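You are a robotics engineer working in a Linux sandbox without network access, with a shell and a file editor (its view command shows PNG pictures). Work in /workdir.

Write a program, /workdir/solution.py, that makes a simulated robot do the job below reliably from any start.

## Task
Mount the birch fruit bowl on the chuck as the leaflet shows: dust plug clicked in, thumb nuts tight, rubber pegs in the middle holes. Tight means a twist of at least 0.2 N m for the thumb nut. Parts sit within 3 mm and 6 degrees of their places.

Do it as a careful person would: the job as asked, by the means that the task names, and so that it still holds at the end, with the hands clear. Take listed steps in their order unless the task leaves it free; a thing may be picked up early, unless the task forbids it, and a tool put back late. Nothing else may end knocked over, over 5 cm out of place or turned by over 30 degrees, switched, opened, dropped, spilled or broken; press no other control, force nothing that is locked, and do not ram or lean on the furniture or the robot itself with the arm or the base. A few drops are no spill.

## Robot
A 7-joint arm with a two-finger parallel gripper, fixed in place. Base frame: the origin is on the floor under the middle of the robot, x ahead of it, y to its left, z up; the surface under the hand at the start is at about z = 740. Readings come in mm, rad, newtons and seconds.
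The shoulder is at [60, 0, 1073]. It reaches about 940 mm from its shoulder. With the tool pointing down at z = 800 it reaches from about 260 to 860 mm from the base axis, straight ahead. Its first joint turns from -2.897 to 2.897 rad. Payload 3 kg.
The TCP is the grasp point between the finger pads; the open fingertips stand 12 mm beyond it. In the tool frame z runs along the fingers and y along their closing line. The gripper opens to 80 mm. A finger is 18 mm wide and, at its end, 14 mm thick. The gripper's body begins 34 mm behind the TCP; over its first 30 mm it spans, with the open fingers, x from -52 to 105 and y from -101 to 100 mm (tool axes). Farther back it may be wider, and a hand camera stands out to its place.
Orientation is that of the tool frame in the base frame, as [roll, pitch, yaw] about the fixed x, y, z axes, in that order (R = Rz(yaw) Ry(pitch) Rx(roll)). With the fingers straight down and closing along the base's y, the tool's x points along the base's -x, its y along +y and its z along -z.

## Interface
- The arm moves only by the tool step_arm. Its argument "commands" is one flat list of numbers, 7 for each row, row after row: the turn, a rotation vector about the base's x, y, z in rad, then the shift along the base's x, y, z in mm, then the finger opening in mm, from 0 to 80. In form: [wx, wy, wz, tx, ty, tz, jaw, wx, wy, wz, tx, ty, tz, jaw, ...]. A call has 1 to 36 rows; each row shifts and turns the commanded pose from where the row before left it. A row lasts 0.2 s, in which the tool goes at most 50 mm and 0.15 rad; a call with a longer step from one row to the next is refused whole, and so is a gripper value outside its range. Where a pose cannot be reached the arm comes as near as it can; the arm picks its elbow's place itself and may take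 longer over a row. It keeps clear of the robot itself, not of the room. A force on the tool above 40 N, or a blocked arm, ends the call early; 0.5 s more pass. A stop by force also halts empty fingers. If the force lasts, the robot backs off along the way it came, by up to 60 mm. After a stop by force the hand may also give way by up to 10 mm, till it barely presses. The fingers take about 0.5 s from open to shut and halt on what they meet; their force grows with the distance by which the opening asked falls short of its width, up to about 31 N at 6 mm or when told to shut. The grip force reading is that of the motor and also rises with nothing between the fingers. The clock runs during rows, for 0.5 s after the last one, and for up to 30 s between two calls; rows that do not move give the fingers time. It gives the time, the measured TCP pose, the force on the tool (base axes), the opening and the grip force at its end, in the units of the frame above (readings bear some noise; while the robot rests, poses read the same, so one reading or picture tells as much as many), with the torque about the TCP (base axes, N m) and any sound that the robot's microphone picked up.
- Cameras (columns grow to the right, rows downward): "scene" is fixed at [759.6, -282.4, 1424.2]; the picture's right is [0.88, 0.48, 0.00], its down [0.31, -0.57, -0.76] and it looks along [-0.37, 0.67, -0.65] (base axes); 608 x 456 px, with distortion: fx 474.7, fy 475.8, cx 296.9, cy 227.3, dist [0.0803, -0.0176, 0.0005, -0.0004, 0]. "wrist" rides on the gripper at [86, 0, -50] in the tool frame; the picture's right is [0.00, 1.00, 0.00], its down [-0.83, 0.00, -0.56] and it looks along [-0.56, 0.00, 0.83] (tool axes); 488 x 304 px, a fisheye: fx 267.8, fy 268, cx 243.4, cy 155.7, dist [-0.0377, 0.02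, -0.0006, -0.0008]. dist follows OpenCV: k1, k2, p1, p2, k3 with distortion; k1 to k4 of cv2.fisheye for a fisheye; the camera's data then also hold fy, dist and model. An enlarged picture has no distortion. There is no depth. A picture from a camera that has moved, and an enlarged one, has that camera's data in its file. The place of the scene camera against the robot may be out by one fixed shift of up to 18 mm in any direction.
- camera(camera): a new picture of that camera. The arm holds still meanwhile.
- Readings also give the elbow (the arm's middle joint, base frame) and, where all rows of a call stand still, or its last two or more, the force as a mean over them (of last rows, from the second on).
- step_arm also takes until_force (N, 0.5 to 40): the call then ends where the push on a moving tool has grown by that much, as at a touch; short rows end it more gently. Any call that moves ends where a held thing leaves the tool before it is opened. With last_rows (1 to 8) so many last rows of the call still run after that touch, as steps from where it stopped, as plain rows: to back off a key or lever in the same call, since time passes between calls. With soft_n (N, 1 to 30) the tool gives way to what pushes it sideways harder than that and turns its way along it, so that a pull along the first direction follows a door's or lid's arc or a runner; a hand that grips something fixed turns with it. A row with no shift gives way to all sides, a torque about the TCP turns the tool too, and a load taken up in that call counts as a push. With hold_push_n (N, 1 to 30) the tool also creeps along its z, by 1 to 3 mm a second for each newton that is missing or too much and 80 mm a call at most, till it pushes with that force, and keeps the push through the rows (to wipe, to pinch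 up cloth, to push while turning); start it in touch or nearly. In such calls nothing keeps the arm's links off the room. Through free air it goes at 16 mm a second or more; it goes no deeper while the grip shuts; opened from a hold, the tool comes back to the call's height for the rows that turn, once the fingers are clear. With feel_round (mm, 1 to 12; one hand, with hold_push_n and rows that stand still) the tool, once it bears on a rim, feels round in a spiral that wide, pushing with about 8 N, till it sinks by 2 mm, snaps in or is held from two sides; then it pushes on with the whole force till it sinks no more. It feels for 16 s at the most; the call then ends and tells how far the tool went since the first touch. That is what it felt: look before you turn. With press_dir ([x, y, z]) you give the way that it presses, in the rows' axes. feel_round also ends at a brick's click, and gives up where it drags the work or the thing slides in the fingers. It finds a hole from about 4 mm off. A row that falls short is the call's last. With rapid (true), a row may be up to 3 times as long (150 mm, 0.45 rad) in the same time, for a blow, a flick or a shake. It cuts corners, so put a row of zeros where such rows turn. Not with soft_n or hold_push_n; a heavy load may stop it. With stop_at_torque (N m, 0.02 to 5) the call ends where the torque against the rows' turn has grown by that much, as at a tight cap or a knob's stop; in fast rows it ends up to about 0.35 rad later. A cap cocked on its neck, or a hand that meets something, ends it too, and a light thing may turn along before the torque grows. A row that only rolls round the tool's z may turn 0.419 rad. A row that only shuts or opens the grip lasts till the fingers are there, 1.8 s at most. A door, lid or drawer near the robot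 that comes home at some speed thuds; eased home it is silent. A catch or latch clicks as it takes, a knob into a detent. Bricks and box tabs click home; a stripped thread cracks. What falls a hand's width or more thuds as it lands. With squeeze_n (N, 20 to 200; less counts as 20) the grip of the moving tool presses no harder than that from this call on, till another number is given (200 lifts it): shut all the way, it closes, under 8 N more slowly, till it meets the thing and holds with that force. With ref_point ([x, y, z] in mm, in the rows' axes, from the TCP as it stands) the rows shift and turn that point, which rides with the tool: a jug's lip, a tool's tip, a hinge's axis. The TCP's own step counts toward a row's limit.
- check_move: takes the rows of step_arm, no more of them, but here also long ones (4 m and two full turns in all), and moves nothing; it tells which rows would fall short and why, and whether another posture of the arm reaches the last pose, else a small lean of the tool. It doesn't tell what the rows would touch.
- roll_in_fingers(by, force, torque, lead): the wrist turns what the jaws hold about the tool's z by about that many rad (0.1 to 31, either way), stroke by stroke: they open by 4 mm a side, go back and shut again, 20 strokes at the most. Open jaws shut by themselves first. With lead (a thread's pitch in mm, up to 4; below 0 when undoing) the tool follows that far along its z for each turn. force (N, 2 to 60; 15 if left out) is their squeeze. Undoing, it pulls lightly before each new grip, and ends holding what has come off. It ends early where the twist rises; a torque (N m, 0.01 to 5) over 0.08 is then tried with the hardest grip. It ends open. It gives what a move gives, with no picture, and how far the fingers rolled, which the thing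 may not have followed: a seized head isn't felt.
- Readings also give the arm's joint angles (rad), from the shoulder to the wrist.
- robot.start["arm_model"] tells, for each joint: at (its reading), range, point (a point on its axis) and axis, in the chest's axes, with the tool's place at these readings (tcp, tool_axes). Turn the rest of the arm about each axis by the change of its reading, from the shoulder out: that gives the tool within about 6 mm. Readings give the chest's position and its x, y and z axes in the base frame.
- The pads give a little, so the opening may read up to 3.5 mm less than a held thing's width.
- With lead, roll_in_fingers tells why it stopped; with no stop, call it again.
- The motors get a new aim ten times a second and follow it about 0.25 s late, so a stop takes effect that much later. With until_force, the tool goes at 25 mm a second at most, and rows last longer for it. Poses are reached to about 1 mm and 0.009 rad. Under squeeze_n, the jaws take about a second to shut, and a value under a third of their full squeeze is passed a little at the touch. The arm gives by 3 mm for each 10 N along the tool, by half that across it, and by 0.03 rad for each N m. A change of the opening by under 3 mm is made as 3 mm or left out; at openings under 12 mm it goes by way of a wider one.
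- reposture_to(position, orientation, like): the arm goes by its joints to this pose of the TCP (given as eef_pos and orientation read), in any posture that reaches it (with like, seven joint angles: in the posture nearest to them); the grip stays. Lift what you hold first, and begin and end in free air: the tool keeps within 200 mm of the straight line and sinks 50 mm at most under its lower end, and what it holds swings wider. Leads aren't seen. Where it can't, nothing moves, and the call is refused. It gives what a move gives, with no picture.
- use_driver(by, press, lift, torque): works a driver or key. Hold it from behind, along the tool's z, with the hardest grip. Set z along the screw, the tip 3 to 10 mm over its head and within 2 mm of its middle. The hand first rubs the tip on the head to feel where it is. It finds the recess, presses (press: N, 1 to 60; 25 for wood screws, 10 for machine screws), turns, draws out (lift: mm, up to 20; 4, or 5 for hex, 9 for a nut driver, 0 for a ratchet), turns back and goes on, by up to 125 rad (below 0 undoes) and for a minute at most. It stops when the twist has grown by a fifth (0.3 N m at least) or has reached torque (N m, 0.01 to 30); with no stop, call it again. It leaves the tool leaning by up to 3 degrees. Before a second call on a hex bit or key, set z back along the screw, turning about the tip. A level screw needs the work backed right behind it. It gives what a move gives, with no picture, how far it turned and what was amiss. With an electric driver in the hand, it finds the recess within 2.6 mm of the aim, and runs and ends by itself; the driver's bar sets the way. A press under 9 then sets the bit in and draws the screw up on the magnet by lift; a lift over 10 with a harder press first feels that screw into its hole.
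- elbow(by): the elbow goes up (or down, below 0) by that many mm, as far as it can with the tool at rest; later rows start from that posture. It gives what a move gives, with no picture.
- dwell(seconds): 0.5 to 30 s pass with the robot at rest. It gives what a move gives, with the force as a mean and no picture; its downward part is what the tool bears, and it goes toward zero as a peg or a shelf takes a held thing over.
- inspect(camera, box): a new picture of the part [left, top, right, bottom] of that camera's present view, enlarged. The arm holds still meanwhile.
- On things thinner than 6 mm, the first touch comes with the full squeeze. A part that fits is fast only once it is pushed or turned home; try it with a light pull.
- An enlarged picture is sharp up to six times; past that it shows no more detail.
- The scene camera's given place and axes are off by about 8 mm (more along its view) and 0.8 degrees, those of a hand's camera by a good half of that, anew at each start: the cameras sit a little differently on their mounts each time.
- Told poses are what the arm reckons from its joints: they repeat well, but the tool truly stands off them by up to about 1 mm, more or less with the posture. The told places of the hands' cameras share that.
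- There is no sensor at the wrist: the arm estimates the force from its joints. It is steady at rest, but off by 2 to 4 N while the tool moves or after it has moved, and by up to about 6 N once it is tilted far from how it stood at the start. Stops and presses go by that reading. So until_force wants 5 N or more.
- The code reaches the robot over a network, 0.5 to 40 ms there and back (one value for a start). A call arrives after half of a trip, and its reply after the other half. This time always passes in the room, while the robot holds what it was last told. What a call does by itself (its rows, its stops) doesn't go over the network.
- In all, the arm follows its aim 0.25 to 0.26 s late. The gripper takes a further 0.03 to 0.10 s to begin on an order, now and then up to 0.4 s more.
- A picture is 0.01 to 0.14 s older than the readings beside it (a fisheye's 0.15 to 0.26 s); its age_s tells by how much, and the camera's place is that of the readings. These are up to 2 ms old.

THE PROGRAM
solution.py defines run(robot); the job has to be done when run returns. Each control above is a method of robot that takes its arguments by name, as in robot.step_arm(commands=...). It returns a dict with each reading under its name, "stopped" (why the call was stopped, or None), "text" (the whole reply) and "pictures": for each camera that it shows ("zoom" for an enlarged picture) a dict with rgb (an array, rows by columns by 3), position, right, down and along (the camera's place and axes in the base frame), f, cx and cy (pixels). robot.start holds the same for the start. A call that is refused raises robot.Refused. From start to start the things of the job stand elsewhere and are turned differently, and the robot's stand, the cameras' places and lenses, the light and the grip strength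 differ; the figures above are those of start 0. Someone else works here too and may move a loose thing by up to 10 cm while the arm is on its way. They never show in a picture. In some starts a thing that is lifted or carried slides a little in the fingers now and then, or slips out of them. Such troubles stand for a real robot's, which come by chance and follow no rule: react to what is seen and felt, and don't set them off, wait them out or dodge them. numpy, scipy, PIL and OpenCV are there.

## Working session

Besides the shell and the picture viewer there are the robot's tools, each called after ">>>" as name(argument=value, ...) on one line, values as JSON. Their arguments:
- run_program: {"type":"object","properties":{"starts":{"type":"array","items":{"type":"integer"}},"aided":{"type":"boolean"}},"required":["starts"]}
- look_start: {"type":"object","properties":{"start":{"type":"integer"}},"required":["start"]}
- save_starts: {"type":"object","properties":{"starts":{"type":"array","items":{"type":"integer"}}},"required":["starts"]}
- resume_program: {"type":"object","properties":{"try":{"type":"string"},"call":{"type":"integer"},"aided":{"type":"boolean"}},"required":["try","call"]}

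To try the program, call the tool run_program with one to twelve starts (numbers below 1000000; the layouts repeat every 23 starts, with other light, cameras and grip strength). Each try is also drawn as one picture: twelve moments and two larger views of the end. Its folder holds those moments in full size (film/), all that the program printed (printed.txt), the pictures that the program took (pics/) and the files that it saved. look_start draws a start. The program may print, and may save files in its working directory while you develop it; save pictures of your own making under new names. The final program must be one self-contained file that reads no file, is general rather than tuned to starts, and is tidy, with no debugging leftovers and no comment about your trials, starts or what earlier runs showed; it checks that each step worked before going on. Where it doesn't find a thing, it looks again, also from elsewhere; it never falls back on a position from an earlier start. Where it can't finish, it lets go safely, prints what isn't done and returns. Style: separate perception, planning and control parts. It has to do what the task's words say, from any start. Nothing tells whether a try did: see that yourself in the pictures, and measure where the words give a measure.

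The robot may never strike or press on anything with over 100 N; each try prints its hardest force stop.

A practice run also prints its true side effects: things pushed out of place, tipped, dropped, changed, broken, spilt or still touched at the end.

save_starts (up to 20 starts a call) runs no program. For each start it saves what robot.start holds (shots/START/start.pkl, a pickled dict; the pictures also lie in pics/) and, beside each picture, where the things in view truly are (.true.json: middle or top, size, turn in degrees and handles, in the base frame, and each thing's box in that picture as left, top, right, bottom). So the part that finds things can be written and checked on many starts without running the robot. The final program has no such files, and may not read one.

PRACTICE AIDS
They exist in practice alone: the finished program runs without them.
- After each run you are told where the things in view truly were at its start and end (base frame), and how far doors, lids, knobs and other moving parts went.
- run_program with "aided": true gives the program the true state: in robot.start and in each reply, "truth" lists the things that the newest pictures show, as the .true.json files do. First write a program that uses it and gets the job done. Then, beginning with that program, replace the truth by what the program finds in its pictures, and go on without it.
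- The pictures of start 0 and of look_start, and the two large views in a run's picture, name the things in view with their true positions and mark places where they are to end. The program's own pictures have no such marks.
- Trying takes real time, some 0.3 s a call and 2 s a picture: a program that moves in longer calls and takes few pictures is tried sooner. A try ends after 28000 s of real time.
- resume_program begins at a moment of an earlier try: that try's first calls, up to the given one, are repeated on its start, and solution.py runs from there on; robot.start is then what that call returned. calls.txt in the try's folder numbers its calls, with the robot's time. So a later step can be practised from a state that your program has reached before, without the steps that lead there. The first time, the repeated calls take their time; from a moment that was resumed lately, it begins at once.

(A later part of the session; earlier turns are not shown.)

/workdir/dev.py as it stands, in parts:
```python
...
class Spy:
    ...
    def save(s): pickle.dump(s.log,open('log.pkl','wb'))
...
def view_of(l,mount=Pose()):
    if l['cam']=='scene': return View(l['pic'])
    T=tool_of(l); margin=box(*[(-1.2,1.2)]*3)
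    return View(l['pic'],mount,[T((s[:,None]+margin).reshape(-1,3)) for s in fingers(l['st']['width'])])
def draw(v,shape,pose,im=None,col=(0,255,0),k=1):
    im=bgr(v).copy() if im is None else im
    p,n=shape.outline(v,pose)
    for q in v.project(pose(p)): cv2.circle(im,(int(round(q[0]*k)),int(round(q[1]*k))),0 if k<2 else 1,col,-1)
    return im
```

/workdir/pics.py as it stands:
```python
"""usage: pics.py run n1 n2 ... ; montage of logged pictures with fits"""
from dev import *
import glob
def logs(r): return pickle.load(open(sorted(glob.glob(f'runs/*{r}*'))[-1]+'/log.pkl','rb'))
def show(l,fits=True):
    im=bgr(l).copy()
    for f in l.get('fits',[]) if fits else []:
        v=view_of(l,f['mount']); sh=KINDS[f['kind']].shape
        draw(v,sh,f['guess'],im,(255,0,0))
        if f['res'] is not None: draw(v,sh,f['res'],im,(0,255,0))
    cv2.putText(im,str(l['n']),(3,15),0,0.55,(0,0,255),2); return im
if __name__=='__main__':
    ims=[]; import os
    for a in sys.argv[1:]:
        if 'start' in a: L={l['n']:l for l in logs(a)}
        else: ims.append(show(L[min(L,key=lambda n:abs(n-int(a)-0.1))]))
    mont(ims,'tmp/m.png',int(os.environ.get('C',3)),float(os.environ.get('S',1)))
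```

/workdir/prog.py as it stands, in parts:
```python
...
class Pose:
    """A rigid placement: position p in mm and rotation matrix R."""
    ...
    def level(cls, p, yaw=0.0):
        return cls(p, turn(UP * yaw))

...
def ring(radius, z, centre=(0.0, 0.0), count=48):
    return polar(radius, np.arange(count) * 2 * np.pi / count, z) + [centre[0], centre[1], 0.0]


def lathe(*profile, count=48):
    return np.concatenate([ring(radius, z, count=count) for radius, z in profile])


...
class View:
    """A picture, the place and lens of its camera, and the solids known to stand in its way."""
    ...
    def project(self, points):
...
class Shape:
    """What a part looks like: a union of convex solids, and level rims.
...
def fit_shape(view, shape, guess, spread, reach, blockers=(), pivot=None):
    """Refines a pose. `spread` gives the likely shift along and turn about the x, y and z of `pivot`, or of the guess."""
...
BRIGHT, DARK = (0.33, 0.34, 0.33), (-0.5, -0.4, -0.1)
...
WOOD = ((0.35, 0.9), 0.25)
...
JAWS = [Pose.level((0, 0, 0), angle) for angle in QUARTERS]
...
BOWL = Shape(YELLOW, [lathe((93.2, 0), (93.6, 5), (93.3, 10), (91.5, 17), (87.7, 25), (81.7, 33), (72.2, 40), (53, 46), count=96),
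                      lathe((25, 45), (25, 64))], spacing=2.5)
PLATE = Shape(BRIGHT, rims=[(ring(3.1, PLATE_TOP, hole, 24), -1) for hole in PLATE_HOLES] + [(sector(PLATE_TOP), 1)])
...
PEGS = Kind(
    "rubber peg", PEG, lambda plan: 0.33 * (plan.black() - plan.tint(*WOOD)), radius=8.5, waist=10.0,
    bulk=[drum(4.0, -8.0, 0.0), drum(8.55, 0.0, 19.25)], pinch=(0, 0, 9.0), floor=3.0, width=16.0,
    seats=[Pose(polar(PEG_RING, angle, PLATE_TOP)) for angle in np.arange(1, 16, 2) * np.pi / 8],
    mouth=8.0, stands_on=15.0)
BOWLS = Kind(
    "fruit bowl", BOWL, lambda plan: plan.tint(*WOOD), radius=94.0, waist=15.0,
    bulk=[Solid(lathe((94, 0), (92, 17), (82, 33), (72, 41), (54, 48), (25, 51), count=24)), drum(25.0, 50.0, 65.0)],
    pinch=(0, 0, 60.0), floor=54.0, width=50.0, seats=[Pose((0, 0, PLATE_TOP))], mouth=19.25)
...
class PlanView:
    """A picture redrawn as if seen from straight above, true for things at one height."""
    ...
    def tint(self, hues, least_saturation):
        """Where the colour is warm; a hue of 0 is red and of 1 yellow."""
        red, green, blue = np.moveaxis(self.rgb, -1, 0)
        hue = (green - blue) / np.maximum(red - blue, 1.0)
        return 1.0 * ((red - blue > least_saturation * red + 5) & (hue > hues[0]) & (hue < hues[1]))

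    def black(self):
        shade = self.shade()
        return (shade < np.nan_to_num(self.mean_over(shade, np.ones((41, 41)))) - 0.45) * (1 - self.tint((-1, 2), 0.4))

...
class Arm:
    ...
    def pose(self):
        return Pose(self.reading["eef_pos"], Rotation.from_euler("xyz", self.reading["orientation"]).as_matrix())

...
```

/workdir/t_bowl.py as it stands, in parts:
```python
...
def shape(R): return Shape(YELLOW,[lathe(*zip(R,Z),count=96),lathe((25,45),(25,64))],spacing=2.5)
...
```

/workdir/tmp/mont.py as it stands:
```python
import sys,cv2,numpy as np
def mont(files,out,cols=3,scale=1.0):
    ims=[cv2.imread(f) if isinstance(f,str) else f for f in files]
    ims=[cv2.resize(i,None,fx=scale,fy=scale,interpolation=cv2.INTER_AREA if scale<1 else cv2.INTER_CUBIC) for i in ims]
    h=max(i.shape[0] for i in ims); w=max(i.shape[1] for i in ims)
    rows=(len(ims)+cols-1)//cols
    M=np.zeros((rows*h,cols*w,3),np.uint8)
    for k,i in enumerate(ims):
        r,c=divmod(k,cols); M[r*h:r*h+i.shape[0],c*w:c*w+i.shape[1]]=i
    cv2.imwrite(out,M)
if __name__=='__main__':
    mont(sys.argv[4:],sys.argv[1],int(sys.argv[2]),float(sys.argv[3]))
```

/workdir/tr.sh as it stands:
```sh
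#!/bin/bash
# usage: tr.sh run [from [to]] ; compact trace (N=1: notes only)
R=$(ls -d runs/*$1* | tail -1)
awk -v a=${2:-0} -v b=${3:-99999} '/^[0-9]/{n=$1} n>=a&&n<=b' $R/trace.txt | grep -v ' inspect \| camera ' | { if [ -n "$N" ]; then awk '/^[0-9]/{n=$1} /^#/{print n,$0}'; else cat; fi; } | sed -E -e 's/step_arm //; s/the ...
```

View /workdir/tmp/m.png

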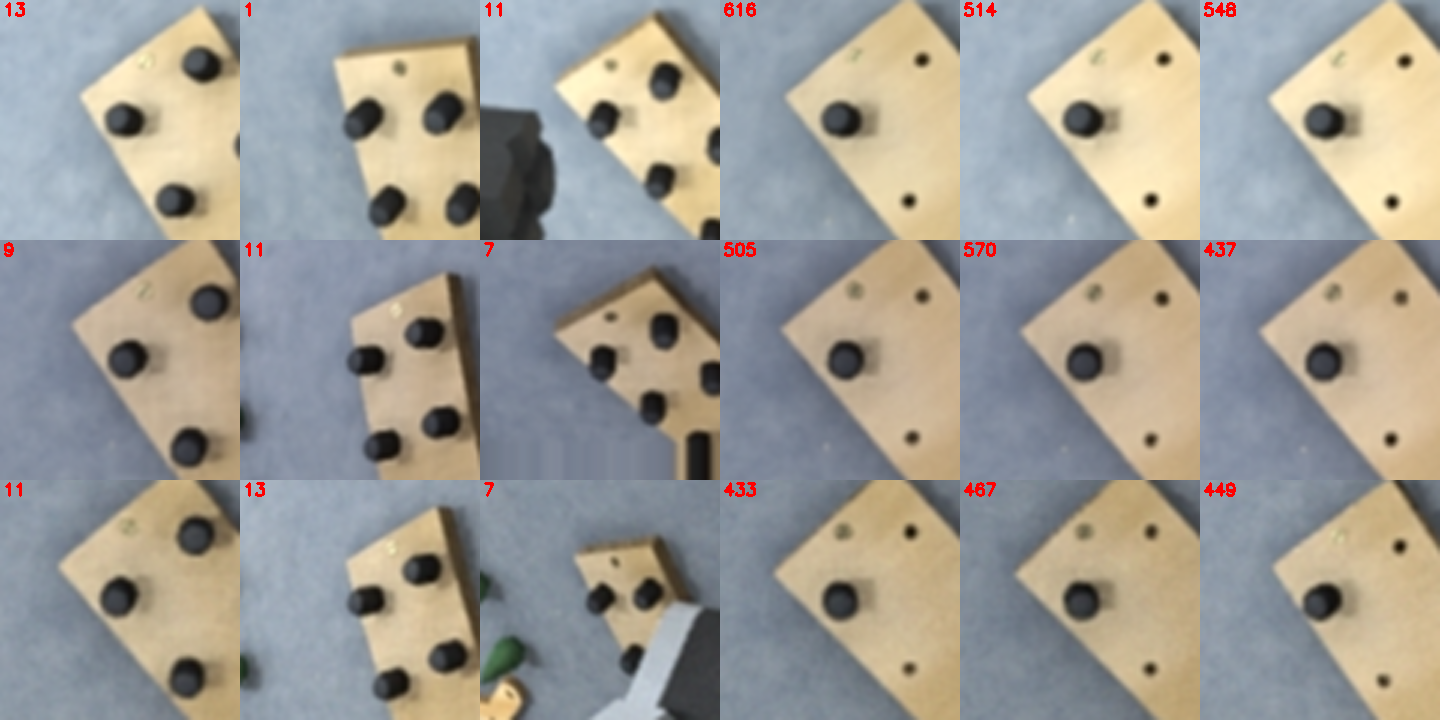

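```bash
cd /workdir && cat > t_peg2.py <<'E'
from pics import *
import prog
ims=[]
for r,pt,n in (('024_start52',(445,-411),514),('024_start54',(711,59),505),('024_start47',(747,25),433)):
    L=logs(r); mount=Pose(*L[-1]['extra']['mount']); table=L[-1]['extra']['chuck'][0][2]-82
    P=np.array([*pt,table+25]); l=[l for l in L if l['n']==n][0]; v=view_of(l,mount)
    plan=PlanView(v,table+25,1.5,(),about=P,radius=100.)
    b,w=plan.black(),plan.tint(*WOOD)
    i=((P-plan.origin)/1.5).astype(int); print(plan.rgb[i[1],i[0]-14:i[0]+14:3].round().tolist())
    ims+= [cv2.resize(x,(400,400),interpolation=cv2.INTER_NEAREST) for x in (np.uint8(plan.rgb[...,::-1]),np.uint8(np.dstack([b,w,0*w])*255))]
mont(ims,'tmp/m.png',6,0.6)
E
python3 t_peg2.py; ls shots | wc -l; ls runs | wc -l
```

```text
[[252.0, 233.0, 193.0], [250.0, 234.0, 193.0], [243.0, 227.0, 188.0], [145.0, 138.0, 122.0], [80.0, 85.0, 91.0], [77.0, 82.0, 88.0], [37.0, 38.0, 38.0], [116.0, 109.0, 89.0], [213.0, 198.0, 164.0], [226.0, 209.0, 172.0]]
[[199.0, 178.0, 151.0], [192.0, 174.0, 148.0], [182.0, 163.0, 141.0], [79.0, 71.0, 61.0], [48.0, 49.0, 54.0], [61.0, 64.0, 71.0], [55.0, 55.0, 61.0], [164.0, 150.0, 133.0], [188.0, 173.0, 151.0], [113.0, 112.0, 116.0]]
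[[200.0, 181.0, 148.0], [200.0, 182.0, 149.0], [194.0, 180.0, 148.0], [64.0, 57.0, 47.0], [41.0, 45.0, 47.0], [57.0, 62.0, 66.0], [53.0, 56.0, 61.0], [131.0, 118.0, 100.0], [193.0, 176.0, 144.0], [158.0, 150.0, 136.0]]
12
48
```

View /workdir/tmp/m.png

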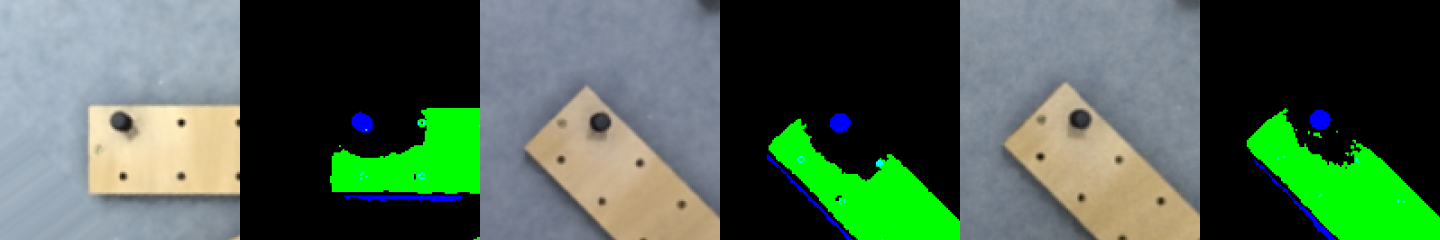

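```bash
cd /workdir && N=1 W=200 ./tr.sh 024_start53 30 200 | grep -v 'HELD\|CHUCK\|PLACED\|LOWER' | head -40; echo; N=1 W=200 ./tr.sh 024_start57 430 520 | grep -v STOCK | tail -12; cat t_plan2.py
```

```text
43 # STOCK fruit bowl [[705.0,342.0]]
43 # STOCK jaw plate [[278.0,544.0],[486.0,699.0],[127.0,668.0],[320.0,818.0]]
43 # STOCK dust plug [[348.0,393.0]]
43 # STOCK thumb nut [[529.0,368.0],[578.0,272.0],[508.0,275.0],[685.0,89.0]]
43 # STOCK rubber peg [[749.0,161.0],[781.0,128.0],[852.0,199.0],[855.0,267.0],[888.0,235.0],[784.0,196.0],[817.0,164.0],[819.0,231.0]]
43 # MAP mount [ 3.17 -2.22 0.57] [-4. -5. -2.] chuck [530.22 487.1 820.88] -0.0008 missing [0,0,0,0,0] fixtures 22
43 # NEXT dust plug [348. 393. 759.] 
45 # SIGHT dust plug True [344.56 392.35 758.88] [(0.99,1.0)]
45 # PLAN c0 pitch 0.00 w 0.4 -> 0.1 out 0 goal [530. 487. 813.]
60 # NEXT jaw plate [486. 699. 755.] aside
62 # SIGHT jaw plate False [485.82 699.47 754.88] [(0.35,1.0)]
62 # PRINT jaw plate: the jaw plate is no longer where it was seen
64 # STOCK jaw plate [[278.0,544.0],[127.0,668.0],[320.0,818.0]]
64 # PRINT jaw plate: there is no free way
64 # NEXT thumb nut [529. 368. 759.] aside
66 # SIGHT thumb nut True [529.31 366.68 759.38] [(1.0,1.0)]
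66 # PLAN c31 pitch 0.55 w -1.4 -> -0.4 out 25 goal [555. 212. 739.]
76 # SIGHT thumb nut True [555.73 211.31 759.38] [(0.94,1.0)]
76 # NEXT jaw plate [278. 544. 755.] 
78 # SIGHT jaw plate True [278.23 545.03 754.88] [(0.99,0.97)]
78 # PLAN c1 pitch 0.00 w 1.1 -> 0.7 out 0 goal [530. 487. 821.]
89 # NEXT jaw plate [320. 818. 755.] 
92 # SIGHT jaw plate True [320.49 818.39 754.88] [(0.98,0.82)]
92 # PLAN c34 pitch 0.75 w 3.5 -> 2.3 out 0 goal [530. 487. 821.]
103 # NEXT jaw plate [127. 668. 755.] 
105 # SIGHT jaw plate True [126.58 668.58 754.88] [(0.98,0.97)]
105 # PLAN c2 pitch 0.00 w -0.9 -> -0.7 out 0 goal [530. 487. 821.]
134 # STOCK jaw plate [[487.0,700.0]]
134 # NEXT jaw plate [487. 700. 755.] aside
134 # PRINT jaw plate: the jaw plate can't be taken where it is
134 # NEXT jaw plate [487. 700. 755.] aside
134 # PRINT jaw plate: the jaw plate can't be taken where it is
134 # NEXT jaw plate [487. 700. 755.] aside
134 # PRINT jaw plate: the jaw plate can't be taken where it is
134 # NEXT jaw plate [487. 700. 755.] aside
134 # PRINT jaw plate: the jaw plate can't be taken where it is
134 # PRINT Stopped: gave up at the jaw plate. Not done: jaw plate,thumb nut,rubber peg,fruit bowl

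461 # HELD rubber peg [(0.95,0.38),(0.95,0.38)] [-0.7 0.32 -0.65] [-0. -0. -0.]
461 # CHUCK [(0.85,0.38)] [0.47 0.41 0.41] 1
464 # LOWER short 0.2
466 # PLACED rubber peg [(1.0,1.0),(1.0,1.0),(1.0,1.0)] [1.28 0.37 0.29] 2
466 # NEXT fruit bowl [501. 328. 799.] 
469 # SIGHT fruit bowl True [501.76 327.67 799.48] [(0.95,1.0)]
469 # PLAN c5 pitch 0.15 w 1.5 -> 0.3 out 50 goal [353. 453. 829.]
475 # HELD fruit bowl [(0.77,0.85),(0.78,0.85)] [-0.26 1. -0.24] [-5. -0. 30.]
475 # CHUCK [(0.93,0.13)] [-0.14 0.76 0.13] 3
478 # LOWER short 0.0
480 # PLACED fruit bowl [(0.16,0.93),(0.29,0.89),(0.1,0.94)] NONE
480 # PRINT fruit bowl: the fruit bowl is not in its place
from dev import *
import time,sys
def load(r):
    C,L,P=pickle.load(open(f'tmp/bench_{r}.pkl','rb')); b=Bench(C,L)
    for k,p in P: b.enter(Part(KINDS[k],p))
    return b
def table(b,p,opening=None):
    room=Room(b,p); S=hand_solids(p.kind.width+TAKE_SLACK); be=bearing(p.spot-SHOULDER)
    H=p.pose.yaw+QUARTERS if p.kind is PLATES else be+np.arange(-3,7)*np.pi/6
    print('      ',' '.join(f'{wrist_angle(hand_on(p,h,0)):7.1f}' for h in H))
    for pitch in sorted(PITCHES):
        o=[]
        for h in H:
            T=hand_on(p,h,pitch); o.append(''.join('.' if reach([q]).length>0 else 'R' for q in (T,backed(T,HOVER),backed(T,HOVER).raised(70)))+f'{room.gap(S,T):4.0f}')
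        print(f'{pitch:6.2f}',' '.join(o))
if __name__=='__main__':
  for r,k,d in (('017_start27',PLATES,181),('017_start29',PLATES,212),('017_start30',PLATES,217),('017_start30',PLATES,392),('017_start30',PEGS,437),('017_start34',PLATES,427)):
    b=load(r); p=min([p for p in b.loose if p.kind is k],key=lambda p:abs(apart(p.spot,b.chuck.p)-d)+(0 if k is PLATES else -apart(p.spot,SHOULDER))); print(r,k.name,apart(p.spot,SHOULDER).round()); table(b,p)
```

```bash
cd /workdir && python3 -c "
from PIL import Image
import glob
f=sorted(glob.glob('runs/024_start53/film/*'));print(f)
"
```

```text
['runs/024_start53/film/00_0s.png', 'runs/024_start53/film/01_12s.png', 'runs/024_start53/film/02_31s.png', 'runs/024_start53/film/03_43s.png', 'runs/024_start53/film/04_90s.png', 'runs/024_start53/film/05_101s.png', 'runs/024_start53/film/06_130s.png', 'runs/024_start53/film/07_151s.png', 'runs/024_start53/film/08_180s.png', 'runs/024_start53/film/09_208s.png', 'runs/024_start53/film/10_245s.png', 'runs/024_start53/film/11_281s.png']
```

```bash
cd /workdir && C=3 S=0.9 python3 pics.py 024_start53 62 64 024_start57 475 480 && python3 - <<'E'
import cv2,numpy as np
a=cv2.imread('/workdir/tmp/m.png'); b=cv2.imread('/workdir/runs/024_start53/film/11_281s.png'); print(a.shape,b.shape)
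b=cv2.resize(b,(878,int(878*b.shape[0]/b.shape[1])))[:439]
a[439:439+b.shape[0],439:439+878]=b[:a.shape[0]-439,:a.shape[1]-439]; cv2.imwrite('/workdir/tmp/m.png',a)
E
./tr.sh 024_start53 59 64; ./tr.sh 024_start57 474 480
```

```text
(878, 1317, 3) (400, 640, 3)
59 1r d=[-0.4,-0.6,28.7] j=0 -> t 109.3 [530.1,486.4,872.4] F [0.4,-0.8,-1.0] w 0.0 23.9 
60 3r d=[0.1,0.7,16.5] j=43 -> t 110.4 [530.1,487.6,889.7] F [-0.9,-0.3,-0.7] w 43.2 0.0 
# PLACED dust plug [(0.84,1.0),(0.84,1.0),(0.84,1.0)] [ 0.54 0.44 -0.92] 4
# NEXT jaw plate [486. 699. 755.] aside
62 10r d=[-55.1,197.4,-74.2] j=36 -> t 114.2 [475.8,684.6,815.2] F [0.6,-0.2,0.5] w 36.0 0.1 
# SIGHT jaw plate False [485.82 699.47 754.88] [(0.35,1.0)]
# PRINT jaw plate: the jaw plate is no longer where it was seen
64 11r d=[-50.5,-85.6,172.1] j=80 -> t 117.0 [425.3,598.5,987.7] F [1.0,0.1,-0.2] w 79.9 0.0 
474 12r d=[-199.4,125.3,110.4] j=0 -> t 943.9 [352.7,452.6,929.4] F [0.7,-2.1,-1.9] w 48.9 42.8 
475 elbow {'by': 150} -> t 945.1 [352.9,451.8,929.4] F [0.5,-1.2,-1.7] w 48.9 43.1 ['out of reach,approached as far as the arm can: row 1']
# HELD fruit bowl [(0.77,0.85),(0.78,0.85)] [-0.26 1. -0.24] [-5. -0. 30.]
# CHUCK [(0.93,0.13)] [-0.14 0.76 0.13] 3
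477 4r d=[0.7,0.0,-10.9] j=0 -> t 946.6 [353.1,452.3,919.0] F [-0.1,-1.4,-1.3] w 48.9 43.0 
478 8r d=[0.5,-0.5,-24.2] j=0 {'until_force': 8.0} -> t 948.7 [354.5,451.7,896.3] F [-1.2,-3.3,3.1] w 48.9 43.2 
# LOWER short 0.0
479 2r d=[0.0,0.0,0.0] j=59 -> t 949.9 [354.5,451.6,894.2] F [0.5,-1.8,0.6] w 58.9 0.0 
480 4r d=[-2.5,-7.7,54.4] j=59 -> t 951.2 [352.4,443.4,947.9] F [0.3,-0.1,-0.3] w 58.9 0.2 
```

View /workdir/tmp/m.png

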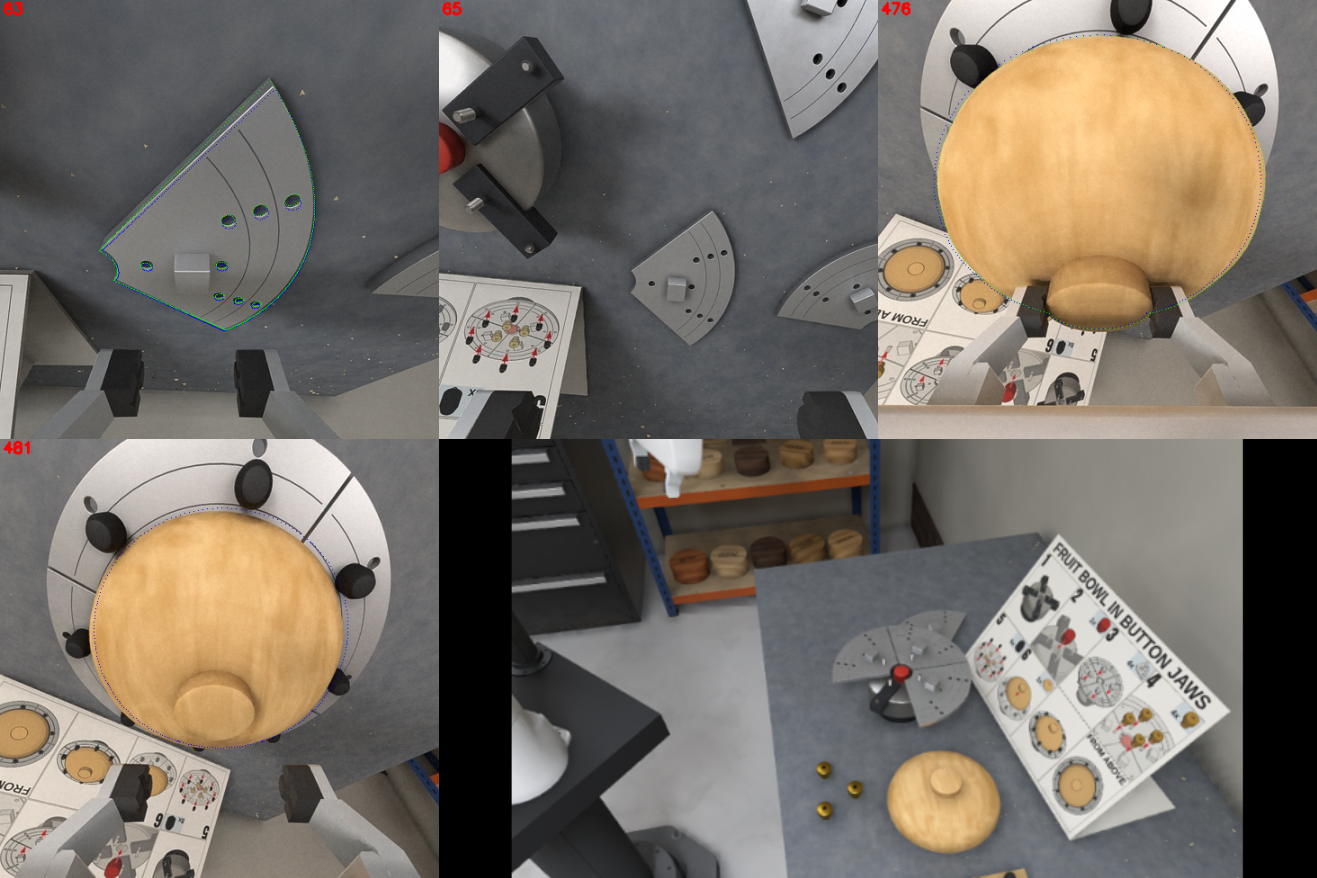

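```bash
cd /workdir && cat > t_b57.py <<'E'
from pics import *
import prog,sys
ims=[]
for r in ('024_start46','024_start47','024_start49','024_start50','024_start51','024_start55','024_start56','024_start57'):
    L=logs(r); mount=Pose(*L[-1]['extra']['mount']); C=Pose.level(*L[-1]['extra']['chuck'])
    plates=Shape(BRIGHT, rims=[(j(rim), sign) for j in JAWS for rim, sign in PLATE.rims])
    for l in L:
        for f in l.get('fits',[]):
            if f['kind']==4 and f['what'] in('placed','held'):
                v=view_of(l,mount); g=f['guess']
                a=fit_shape(v,BOWL,g,[4,4,4,0.02,0.02,0],7.0,[C(lathe((9,8),(9,27))+s.p*[1,1,0]) for s in PEGS.seats] if f['what']=='placed' else [])
                b=fit_shape(v,plates,C,[3,3,3,0,0,0.01],4.0,[a.pose(s.corners) for s in BOWLS.bulk]+[C(lathe((9,8),(9,27))+s.p*[1,1,0]) for s in PEGS.seats])
                print(r[-2:],f['what'],l['n'],'bowl-chuck',a.pose.p-C.p,round(a.pose.lean*1000),round(a.support,2),'plates',b.pose.p-C.p,round(b.support,2),round(b.shown,2),'diff',a.pose.p-b.pose.p)
                if r[-2:] in('56','57'):
                    im=draw(v,BOWL,a.pose); ims.append(draw(v,plates,b.pose,im,(0,0,255)))
mont(ims,'tmp/m.png',4,0.8)
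E
python3 t_b57.py
```

```text
46 held 450 bowl-chuck [-1.23  0.2  42.09] 10 0.83 plates [ 0.36  0.32 -0.54] 0.89 0.15 diff [-1.59 -0.12 42.63]
46 placed 455 bowl-chuck [0.44 0.22 8.68] 2 1.0 plates [0.28 0.34 0.11] 0.88 0.38 diff [ 0.16 -0.12  8.57]
47 held 497 bowl-chuck [-0.24  0.83 41.41] 14 0.76 plates [ 0.36  0.38 -0.12] 0.92 0.15 diff [-0.6   0.46 41.53]
47 placed 503 bowl-chuck [-0.79  0.89  8.52] 3 0.95 plates [1.55 1.39 0.11] 0.79 0.37 diff [-2.34 -0.5   8.4 ]
49 held 456 bowl-chuck [-0.12 -0.58 41.62] 10 0.8 plates [ 0.41 -0.84 -1.58] 0.92 0.15 diff [-0.53  0.27 43.2 ]
49 placed 462 bowl-chuck [-1.22  0.98  8.18] 3 1.0 plates [ 0.37  0.62 -0.61] 0.88 0.37 diff [-1.59  0.36  8.79]
50 held 475 bowl-chuck [-0.66  0.2  40.73] 20 0.73 plates [ 0.5   0.62 -2.76] 0.81 0.12 diff [-1.15 -0.41 43.49]
50 placed 481 bowl-chuck [-1.24  1.29  7.85] 9 0.9 plates [ 1.18  0.94 -0.9 ] 0.7 0.26 diff [-2.42  0.35  8.75]
51 held 487 bowl-chuck [-0.3  -0.42 41.28] 4 0.77 plates [ 0.1   0.3  -0.38] 0.93 0.13 diff [-0.41 -0.72 41.66]
51 placed 492 bowl-chuck [0.69 0.11 7.99] 3 1.0 plates [ 0.43  0.89 -0.21] 0.82 0.35 diff [ 0.27 -0.78  8.2 ]
55 held 433 bowl-chuck [-0.42 -0.91 42.14] 18 0.73 plates [ 1.26  0.73 -0.67] 0.94 0.09 diff [-1.68 -1.63 42.82]
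55 placed 439 bowl-chuck [ 2.01 -0.49  7.76] 5 0.87 plates [ 0.95  1.53 -0.99] 0.84 0.24 diff [ 1.06 -2.02  8.75]
56 held 469 bowl-chuck [ 0.33 -0.81 41.67] 10 0.78 plates [ 0.82 -0.25  0.09] 0.87 0.15 diff [-0.49 -0.56 41.58]
56 placed 474 bowl-chuck [0.51 1.16 8.47] 3 0.99 plates [ 0.87  0.13 -0.07] 0.86 0.37 diff [-0.36  1.03  8.54]
57 held 476 bowl-chuck [-0.99  0.98 41.3 ] 7 0.78 plates [-0.17  0.76  0.13] 0.93 0.13 diff [-0.82  0.22 41.17]
57 placed 481 bowl-chuck [3.35 0.55 8.56] 5 0.98 plates [3.08 1.17 0.4 ] 0.85 0.3 diff [ 0.27 -0.62  8.16]
```

View /workdir/tmp/m.png

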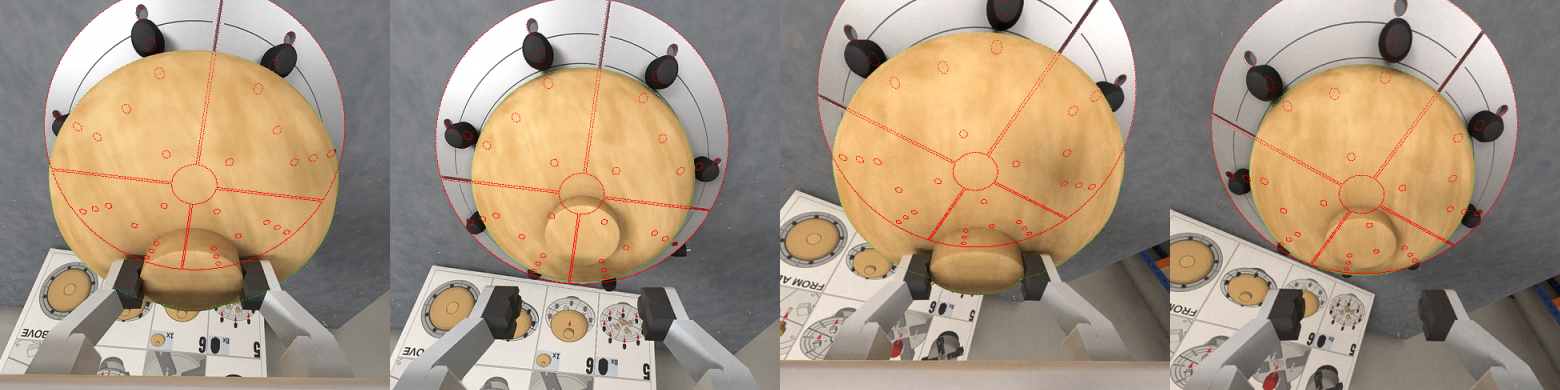

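```bash
cd /workdir && grep -n 'MAP' runs/024_start56/trace.txt | cut -c1-200; awk '/^[0-9]/{n=$1} n>=462&&n<=474' runs/024_start56/trace.txt | cut -c1-260; for s in 46 47 49 50 51 55 57; do grep -A5 'HELD fruit' runs/024_start$s/trace.txt | sed -E 's/step_arm//; s/q7.*//' | cut -c1-200 | grep -v CHUCK | sed -n '1p;3,4p'; done
```

```text
52:# MAP mount [1.22 0.16 2.06] [ 2. -5. -5.] chuck [520.35 -79.91 820.81] 0.7836 missing [0, 0, 0, 0, 0] fixtures 22
462 inspect {'camera': 'wrist', 'box': [176, 93, 321, 252]}
# PLACED rubber peg [(0.98, 1.0), (0.98, 1.0), (0.98, 1.0)] [ 0.64 -0.58  0.28] 3
# NEXT fruit bowl [ 585. -305.  799.] 
463 step_arm 13r d=[159.8, -264.1, -39.5] j=66  -> t 914.8 [585.6, -305.5, 859.2] [3.141, 0.002, -1.835] F [1.9, -2.0, 0.8] T [0.09, 0.21, -0.07] w 65.5 0.1 q7 -1.904 ['stops so far: 1, the hardest at 40 N']
464 inspect {'camera': 'wrist', 'box': [61, 0, 418, 271]}
# SIGHT fruit bowl True [ 586.32 -304.94  798.81] [(0.99, 1.0)]
# PLAN c2 pitch 0.00 w 1.8 -> 0.3 out 0 goal [520. -80. 829.]
465 step_arm 3r d=[0.7, 0.6, -54.4] j=66 {'until_force': 8.0} -> t 918.1 [586.6, -304.2, 805.1] [3.141, 0.002, -1.835] F [0.5, -2.0, 0.3] T [-0.03, 0.03, -0.03] w 65.5 0.0 q7 -1.911 ['stops so far: 1, the hardest at 40 N']
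466 step_arm 2r d=[0.0, 0.0, 0.0] j=0  -> t 919.2 [586.5, -304.2, 805.0] [3.141, 0.0, -1.835] F [0.6, -2.4, 0.8] T [-0.19, -0.14, 0.01] w 48.9 30.8 q7 -1.913 ['mean force: [0.06, -2.15, 0.89]', 'stops so far: 1, the hardest at 40 N']
467 step_arm 2r d=[-0.2, -0.7, 11.8] j=0  -> t 920.2 [586.1, -304.6, 816.8] [3.141, 0.002, -1.835] F [2.6, -0.9, -3.2] T [-0.21, 0.27, -0.13] w 48.9 30.5 q7 -1.909 ['stops so far: 1, the hardest at 40 N']
468 step_arm 16r d=[-65.0, 224.8, 111.5] j=0  -> t 924.0 [521.3, -80.4, 928.3] [3.138, 0.0, -3.012] F [1.3, -1.0, -1.3] T [-0.21, 0.0, -0.06] w 48.9 31.3 q7 -0.307 ['stops so far: 1, the hardest at 40 N']
469 inspect {'camera': 'wrist', 'box': [52, 0, 436, 304]}
# HELD fruit bowl [(0.8, 0.86), (0.8, 0.87)] [ 0.04 -0.38 -0.41] [-0. -3.  0.]
# CHUCK [(0.84, 0.15)] [ 0.82 -0.25  0.09] 2
470 step_arm 4r d=[0.6, 0.7, -11.4] j=0  -> t 925.5 [521.5, -80.1, 917.4] [3.138, 0.0, -3.012] F [0.7, -1.1, -1.0] T [-0.18, -0.04, -0.07] w 48.9 31.3 q7 -0.307 ['stops so far: 1, the hardest at 40 N']
471 step_arm 8r d=[0.4, 0.4, -24.2] j=0 {'until_force': 8.0} -> t 927.6 [522.7, -79.2, 894.4] [-3.141, 0.002, -3.011] F [-0.5, -1.4, 7.1] T [-0.02, 0.22, -0.12] w 48.9 31.2 q7 -0.309 ['stops so far: 1, the hardest at 40 N']
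# LOWER short -0.3
472 step_arm 2r d=[0.0, 0.0, 0.0] j=59  -> t 928.8 [522.4, -79.4, 892.8] [3.141, -0.005, -3.011] F [1.5, -1.5, 2.0] T [-0.25, 0.13, 0.02] w 59.0 0.1 q7 -0.305 ['mean force: [1.45, -1.51, 2.4]', 'stops so far: 1, the hardest at 40 N']
473 step_arm 4r d=[0.3, 0.0, 55.0] j=59  -> t 930.1 [523.0, -79.5, 947.2] [3.141, -0.005, -3.011] F [0.7, -1.4, -0.9] T [0.06, 0.08, -0.24] w 59.0 0.1 q7 -0.297 ['heard: thud', 'stops so far: 1, the hardest at 40 N']
474 inspect {'camera': 'wrist', 'box': [63, 0, 428, 271]}
# PLACED fruit bowl [(0.99, 0.93), (0.99, 0.93), (0.99, 0.93)] [0.49 1.1  0.47] 5
# PRINT The bowl is mounted.
# HELD fruit bowl [(0.82, 0.87), (0.82, 0.87)] [ 0.81  0.35 -0.49] [-3.  1. -2.]
452  8r d=[-0.7, 0.2, -24.0] j=0 {'until_force': 8.0} -> t 880.0 [424.5, 453.0, 895.6] [-3.139, 0.0, -2.1] F [-2.0, -1.3, 4.3] T [0.22, 0.29, 0.18] w 49.6 25.2 
# LOWER short 0.7
# HELD fruit bowl [(0.74, 0.86), (0.74, 0.86)] [-0.14  0.35 -0.28] [-3. -1.  1.]
499  8r d=[-0.4, 0.2, -24.3] j=0 {'until_force': 8.0} -> t 952.4 [495.6, 381.7, 906.9] [-3.136, 0.004, -2.234] F [-0.9, 0.1, -2.4] T [-0.28, 0.08, -0.04] w 49.3 25.7 
500  3r d=[0.0, 0.0, 0.0] j=0 {'hold_push_n': 10, 'feel_round': 3, 'press_dir': [0, 0, -1]} -> t 957.7 [493.3, 381.8, 895.8] [-3.136, -0.011, -2.244] F [0.0, -0.3, -2.9] T [-0.06, -0.1, 0.08] w 49.1 2
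# HELD fruit bowl [(0.79, 0.87), (0.79, 0.87)] [ 0.86 -0.25 -0.17] [ 1. -2. -3.]
458  8r d=[-0.5, -0.1, -24.1] j=0 {'until_force': 8.0} -> t 881.0 [425.5, 452.6, 893.7] [3.141, 0.004, -2.112] F [-3.4, 1.4, 3.0] T [-0.39, -0.66, -0.14] w 49.0 26.7 
459  3r d=[0.0, 0.0, 0.0] j=0 {'hold_push_n': 10, 'feel_round': 3, 'press_dir': [0, 0, -1]} -> t 897.7 [423.8, 454.2, 892.9] [3.135, 0.009, -2.046] F [0.4, -5.9, 7.2] T [-0.39, -0.48, -0.08] w 49.0 26
# HELD fruit bowl [(0.67, 0.85), (0.7, 0.84)] [0.54 0.03 0.25] [-1. -0. 20.]
477  8r d=[-0.3, 0.2, -24.7] j=0 {'until_force': 8.0} -> t 1015.2 [569.3, -28.9, 897.1] [-3.136, 0.293, -2.733] F [-1.4, 0.4, -1.1] T [-0.3, -0.19, -0.04] w 48.8 40.7 
478  3r d=[0.0, 0.0, 0.0] j=0 {'hold_push_n': 10, 'feel_round': 3, 'press_dir': [0, 0, -1]} -> t 1032.1 [567.2, -28.9, 896.0] [-3.131, 0.3, -2.658] F [0.0, 1.5, 5.4] T [-0.37, -0.18, -0.03] w 48.8 40.
# HELD fruit bowl [(0.77, 0.86), (0.77, 0.86)] [ 0.42  0.05 -0.09] [-2.  1.  1.]
489  7r d=[-0.4, 0.3, -23.6] j=0 {'until_force': 8.0} -> t 971.6 [424.4, 381.7, 896.0] [-3.14, 0.005, -2.084] F [2.0, -2.8, 3.3] T [-0.11, -0.23, 0.06] w 49.5 27.9 
# LOWER short 0.2
# HELD fruit bowl [(0.69, 0.82), (0.69, 0.81)] [ 1.03  0.22 -0.58] [-0. -0.  8.]
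435  7r d=[-0.7, 0.4, -23.4] j=0 {'until_force': 8.0} -> t 875.8 [495.3, 451.8, 905.2] [-3.14, 0.401, -1.953] F [-1.1, -1.9, -0.4] T [0.17, -0.2, -0.23] w 49.0 44.4 
436  3r d=[0.0, 0.0, 0.0] j=0 {'hold_push_n': 10, 'feel_round': 3, 'press_dir': [0, 0, -1]} -> t 881.1 [495.7, 451.1, 896.6] [-3.138, 0.379, -1.941] F [-0.7, -0.4, -3.2] T [0.13, -0.22, -0.23] w 49.2 
# HELD fruit bowl [(0.77, 0.85), (0.78, 0.85)] [-0.26  1.   -0.24] [-5. -0. 30.]
478  8r d=[0.5, -0.5, -24.2] j=0 {'until_force': 8.0} -> t 948.7 [354.5, 451.7, 896.3] [-3.129, 0.148, -1.801] F [-1.2, -3.3, 3.1] T [0.45, 0.53, 0.14] w 48.9 43.2 
# LOWER short 0.0
```

```bash
cd /workdir
cp solution.py stub.py
cat > solution.py <<'E'
import sys; sys.path.insert(0,"/workdir")
from dev import *
def run(robot):
    s=Spy(robot)
    def tr(tag):
        r=s.camera(camera='scene')
        out=[]
        for t in r['truth']:
            n=str(t.get('name'))
            if ('peg' in n and 'block' not in n) or 'bowl' in n or 'plate' in n: out.append((n[:8],np.round(t.get('middle',t.get('top')),1).tolist()))
        print(tag,s.last['eef_pos'],s.last['contact_force'],out)
    def mv(d,n,j=0,**k): 
        r=s.step_arm(commands=[0,0,0,*(np.array(d)/n).tolist(),j]*n+[0,0,0,0,0,0,j],**k); 
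        if 'heard' in r['text']: print('HEARD')
    r=s.camera(camera='scene'); print(r['truth'][:2])
    tr('start')
    mv([0.6,0.7,-11.4],3); 
    mv([0.4,0.4,-24.2],7,until_force=8.0); tr('down')
    s.step_arm(commands=[0,0,0,0,0,0,59]*2); tr('open')
    mv([0,0,55],3,59); tr('up')
    s.save()
E
```

```text
(no output)
```

>>> resume_program(try="024_start56", call=468, aided=true)

```text
start 56: the program crashed; ended at 924 s after 2 calls; force stops 1, the hardest at 40 N; side effects: fruit bowl is still touched; picture: runs/025_start56/film.png
truly, at the start (base frame, mm): jaw plate middle [385.0, 49.0, 750.0], turned 83.0 degrees; jaw plate middle [598.0, 72.0, 750.0], turned 81.0 degrees; jaw plate middle [704.0, 335.0, 750.0], turned -59.0 degrees; jaw plate middle [384.0, 235.0, 750.0], turned -7.0 degrees; rubber peg middle [445.0, -465.0, 761.0], turned -90.0 degrees; rubber peg middle [445.0, -511.0, 761.0], turned -90.0 degrees; rubber peg middle [495.0, -465.0, 761.0], turned -90.0 degrees; rubber peg middle [495.0, -511.0, 761.0], turned -90.0 degrees; rubber peg middle [545.0, -465.0, 761.0], turned -90.0 degrees; rubber peg middle [545.0, -511.0, 761.0], turned -90.0 degrees; rubber peg middle [595.0, -465.0, 761.0], turned -90.0 degrees; rubber peg middle [595.0, -511.0, 761.0], turned -90.0 degrees; birch fruit bowl middle [586.0, -305.0, 772.0], turned -83.0 degrees; dust plug middle [350.0, -201.0, 753.0], turned -174.0 degrees; thumb nut middle [419.0, -101.0, 752.0], turned -60.0 degrees; thumb nut middle [375.0, -258.0, 752.0], turned -103.0 degrees
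truly, at the end (base frame, mm): jaw plate middle [570.0, -130.0, 832.0], turned -45.0 degrees; jaw plate middle [470.0, -30.0, 832.0], turned 135.0 degrees; jaw plate middle [470.0, -130.0, 832.0], turned -135.0 degrees; rubber peg middle [424.0, -41.0, 836.0], turned -68.0 degrees; rubber peg middle [424.0, -119.0, 836.0], turned -68.0 degrees; rubber peg middle [480.0, -176.0, 836.0], turned -45.0 degrees; rubber peg middle [559.0, -176.0, 836.0], turned -45.0 degrees; birch fruit bowl middle [521.0, -81.0, 896.0], turned -150.0 degrees; chuck leaflet middle [847.0, -120.0, 873.0], turned -94.0 degrees
[{'name': 'jaw plate', 'centre': [570.0, -30.0, 832.0], 'size': [110.0, 177.0, 21.0], 'yaw': 46.0, 'tilt': 0, 'foot_top_z': [822.0, 843.0]}, {'name': 'jaw plate', 'centre': [570.0, -130.0, 832.0], 'size': [110.0, 177.0, 21.0], 'yaw': -45.0, 'tilt': 0, 'foot_top_z': [822.0, 843.0]}]
Traceback (most recent call last):
  File "solution.py", line 16, in run
    tr('start')
    ~~^^^^^^^^^
  File "solution.py", line 10, in tr
    if ('peg' in n and 'block' not in n) or 'bowl' in n or 'plate' in n: out.append((n[:8],np.round(t.get('middle',t.get('top')),1).tolist()))
                                                                                           ~~~~~~~~^^^^^^^^^^^^^^^^^^^^^^^^^^^^^^^^
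TypeError: unsupported operand type(s) for *: 'NoneType' and 'float'
```

```bash
cd /workdir && cat > solution.py <<'E'
import sys; sys.path.insert(0,"/workdir")
from dev import *
def run(robot):
    s=Spy(robot)
    v=View(s.camera(camera='scene')['pictures']['scene']); px=v.project(ring(130,840,(520,-80))); bx=[*map(int,px.min(0)),*map(int,px.max(0))]
    def tr(tag):
        r=s.inspect(camera='scene',box=bx)
        out=[(t['name'][-4:],[int(c) for c in t['centre']],t.get('tilt')) for t in r['truth'] if (t['name']=='rubber peg' and t['centre'][0]>550) or 'bowl' in t['name']]
        print(tag,s.last['eef_pos'],s.last['contact_force'],out)
    def mv(d,n,j=0,**k): 
        r=s.step_arm(commands=[0,0,0,*(np.array(d)/n).tolist(),j]*n+[0,0,0,0,0,0,j],**k); 
        if 'heard' in r['text']: print('HEARD')
    tr('start')
    mv([0.6,0.7,-11.4],3); 
    mv([0.4,0.4,-24.2],7,until_force=8.0); tr('down')
    s.step_arm(commands=[0,0,0,0,0,0,59]*2); tr('open')
    mv([0,0,55],3,59); tr('up')
    s.save()
E
```

```text
(no output)
```

>>> resume_program(try="024_start56", call=468, aided=true)

```text
start 56: the program ran to its end; ended at 930 s after 9 calls; force stops 0; side effects: none; picture: runs/026_start56/film.png
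truly, at the start (base frame, mm): jaw plate middle [385.0, 49.0, 750.0], turned 83.0 degrees; jaw plate middle [598.0, 72.0, 750.0], turned 81.0 degrees; jaw plate middle [704.0, 335.0, 750.0], turned -59.0 degrees; jaw plate middle [384.0, 235.0, 750.0], turned -7.0 degrees; rubber peg middle [445.0, -465.0, 761.0], turned -90.0 degrees; rubber peg middle [445.0, -511.0, 761.0], turned -90.0 degrees; rubber peg middle [495.0, -465.0, 761.0], turned -90.0 degrees; rubber peg middle [495.0, -511.0, 761.0], turned -90.0 degrees; rubber peg middle [545.0, -465.0, 761.0], turned -90.0 degrees; rubber peg middle [545.0, -511.0, 761.0], turned -90.0 degrees; rubber peg middle [595.0, -465.0, 761.0], turned -90.0 degrees; rubber peg middle [595.0, -511.0, 761.0], turned -90.0 degrees; birch fruit bowl middle [586.0, -305.0, 772.0], turned -83.0 degrees; dust plug middle [350.0, -201.0, 753.0], turned -174.0 degrees; thumb nut middle [419.0, -101.0, 752.0], turned -60.0 degrees; thumb nut middle [375.0, -258.0, 752.0], turned -103.0 degrees
truly, at the end (base frame, mm): jaw plate middle [570.0, -30.0, 832.0], turned 46.0 degrees; jaw plate middle [570.0, -130.0, 832.0], turned -45.0 degrees; jaw plate middle [470.0, -30.0, 832.0], turned 135.0 degrees; jaw plate middle [470.0, -130.0, 832.0], turned -135.0 degrees; rubber peg middle [424.0, -41.0, 836.0], turned -68.0 degrees; rubber peg middle [480.0, 15.0, 836.0], turned 0.0 degrees; rubber peg middle [424.0, -119.0, 836.0], turned -68.0 degrees; rubber peg middle [480.0, -176.0, 836.0], turned -45.0 degrees; rubber peg middle [559.0, 16.0, 836.0], turned -111.0 degrees; rubber peg middle [559.0, -176.0, 836.0], turned -45.0 degrees; rubber peg middle [616.0, -40.0, 836.0], turned -20.0 degrees; rubber peg middle [616.0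, -120.0, 836.0], turned -45.0 degrees; birch fruit bowl middle [519.0, -80.0, 862.0], turned -151.0 degrees; chuck leaflet middle [847.0, -120.0, 873.0], turned -94.0 degrees
start [521.2, -80.4, 928.3] [1.3, -1.0, -1.3] [(' peg', [559, -176, 836], 0), ('bowl', [521, -81, 896], 0)]
down [521.9, -79.3, 906.7] [-1.2, 0.2, -0.6] [(' peg', [559, -176, 836], 0), ('bowl', [522, -79, 874], 2)]
open [522.0, -79.3, 905.7] [-0.4, -1.4, 0.4] [(' peg', [559, -176, 836], 0), ('bowl', [519, -80, 862], 0)]
up [521.8, -79.1, 961.1] [0.8, -1.7, -2.3] [(' peg', [559, -176, 836], 0), ('bowl', [519, -80, 862], 0)]
```

```bash
cd /workdir && python3 - <<'E'
s=open('solution.py').read()
s=s.replace("mv([0.4,0.4,-24.2],7,until_force=8.0); tr('down')","mv([1.0,0.6,-8],3); tr('a')\n    for i in range(4): mv([0,0,-4],2); tr('d')")
s=s.replace("t['centre'][0]>550","t['centre'][0]>550 and t['centre'][1]>-100")
s=s.replace("r=s.inspect(camera='scene',box=bx)","s.inspect(camera='scene',box=bx); r=s.camera(camera='scene')")
open('solution.py','w').write(s)
E
```

```text
(no output)
```

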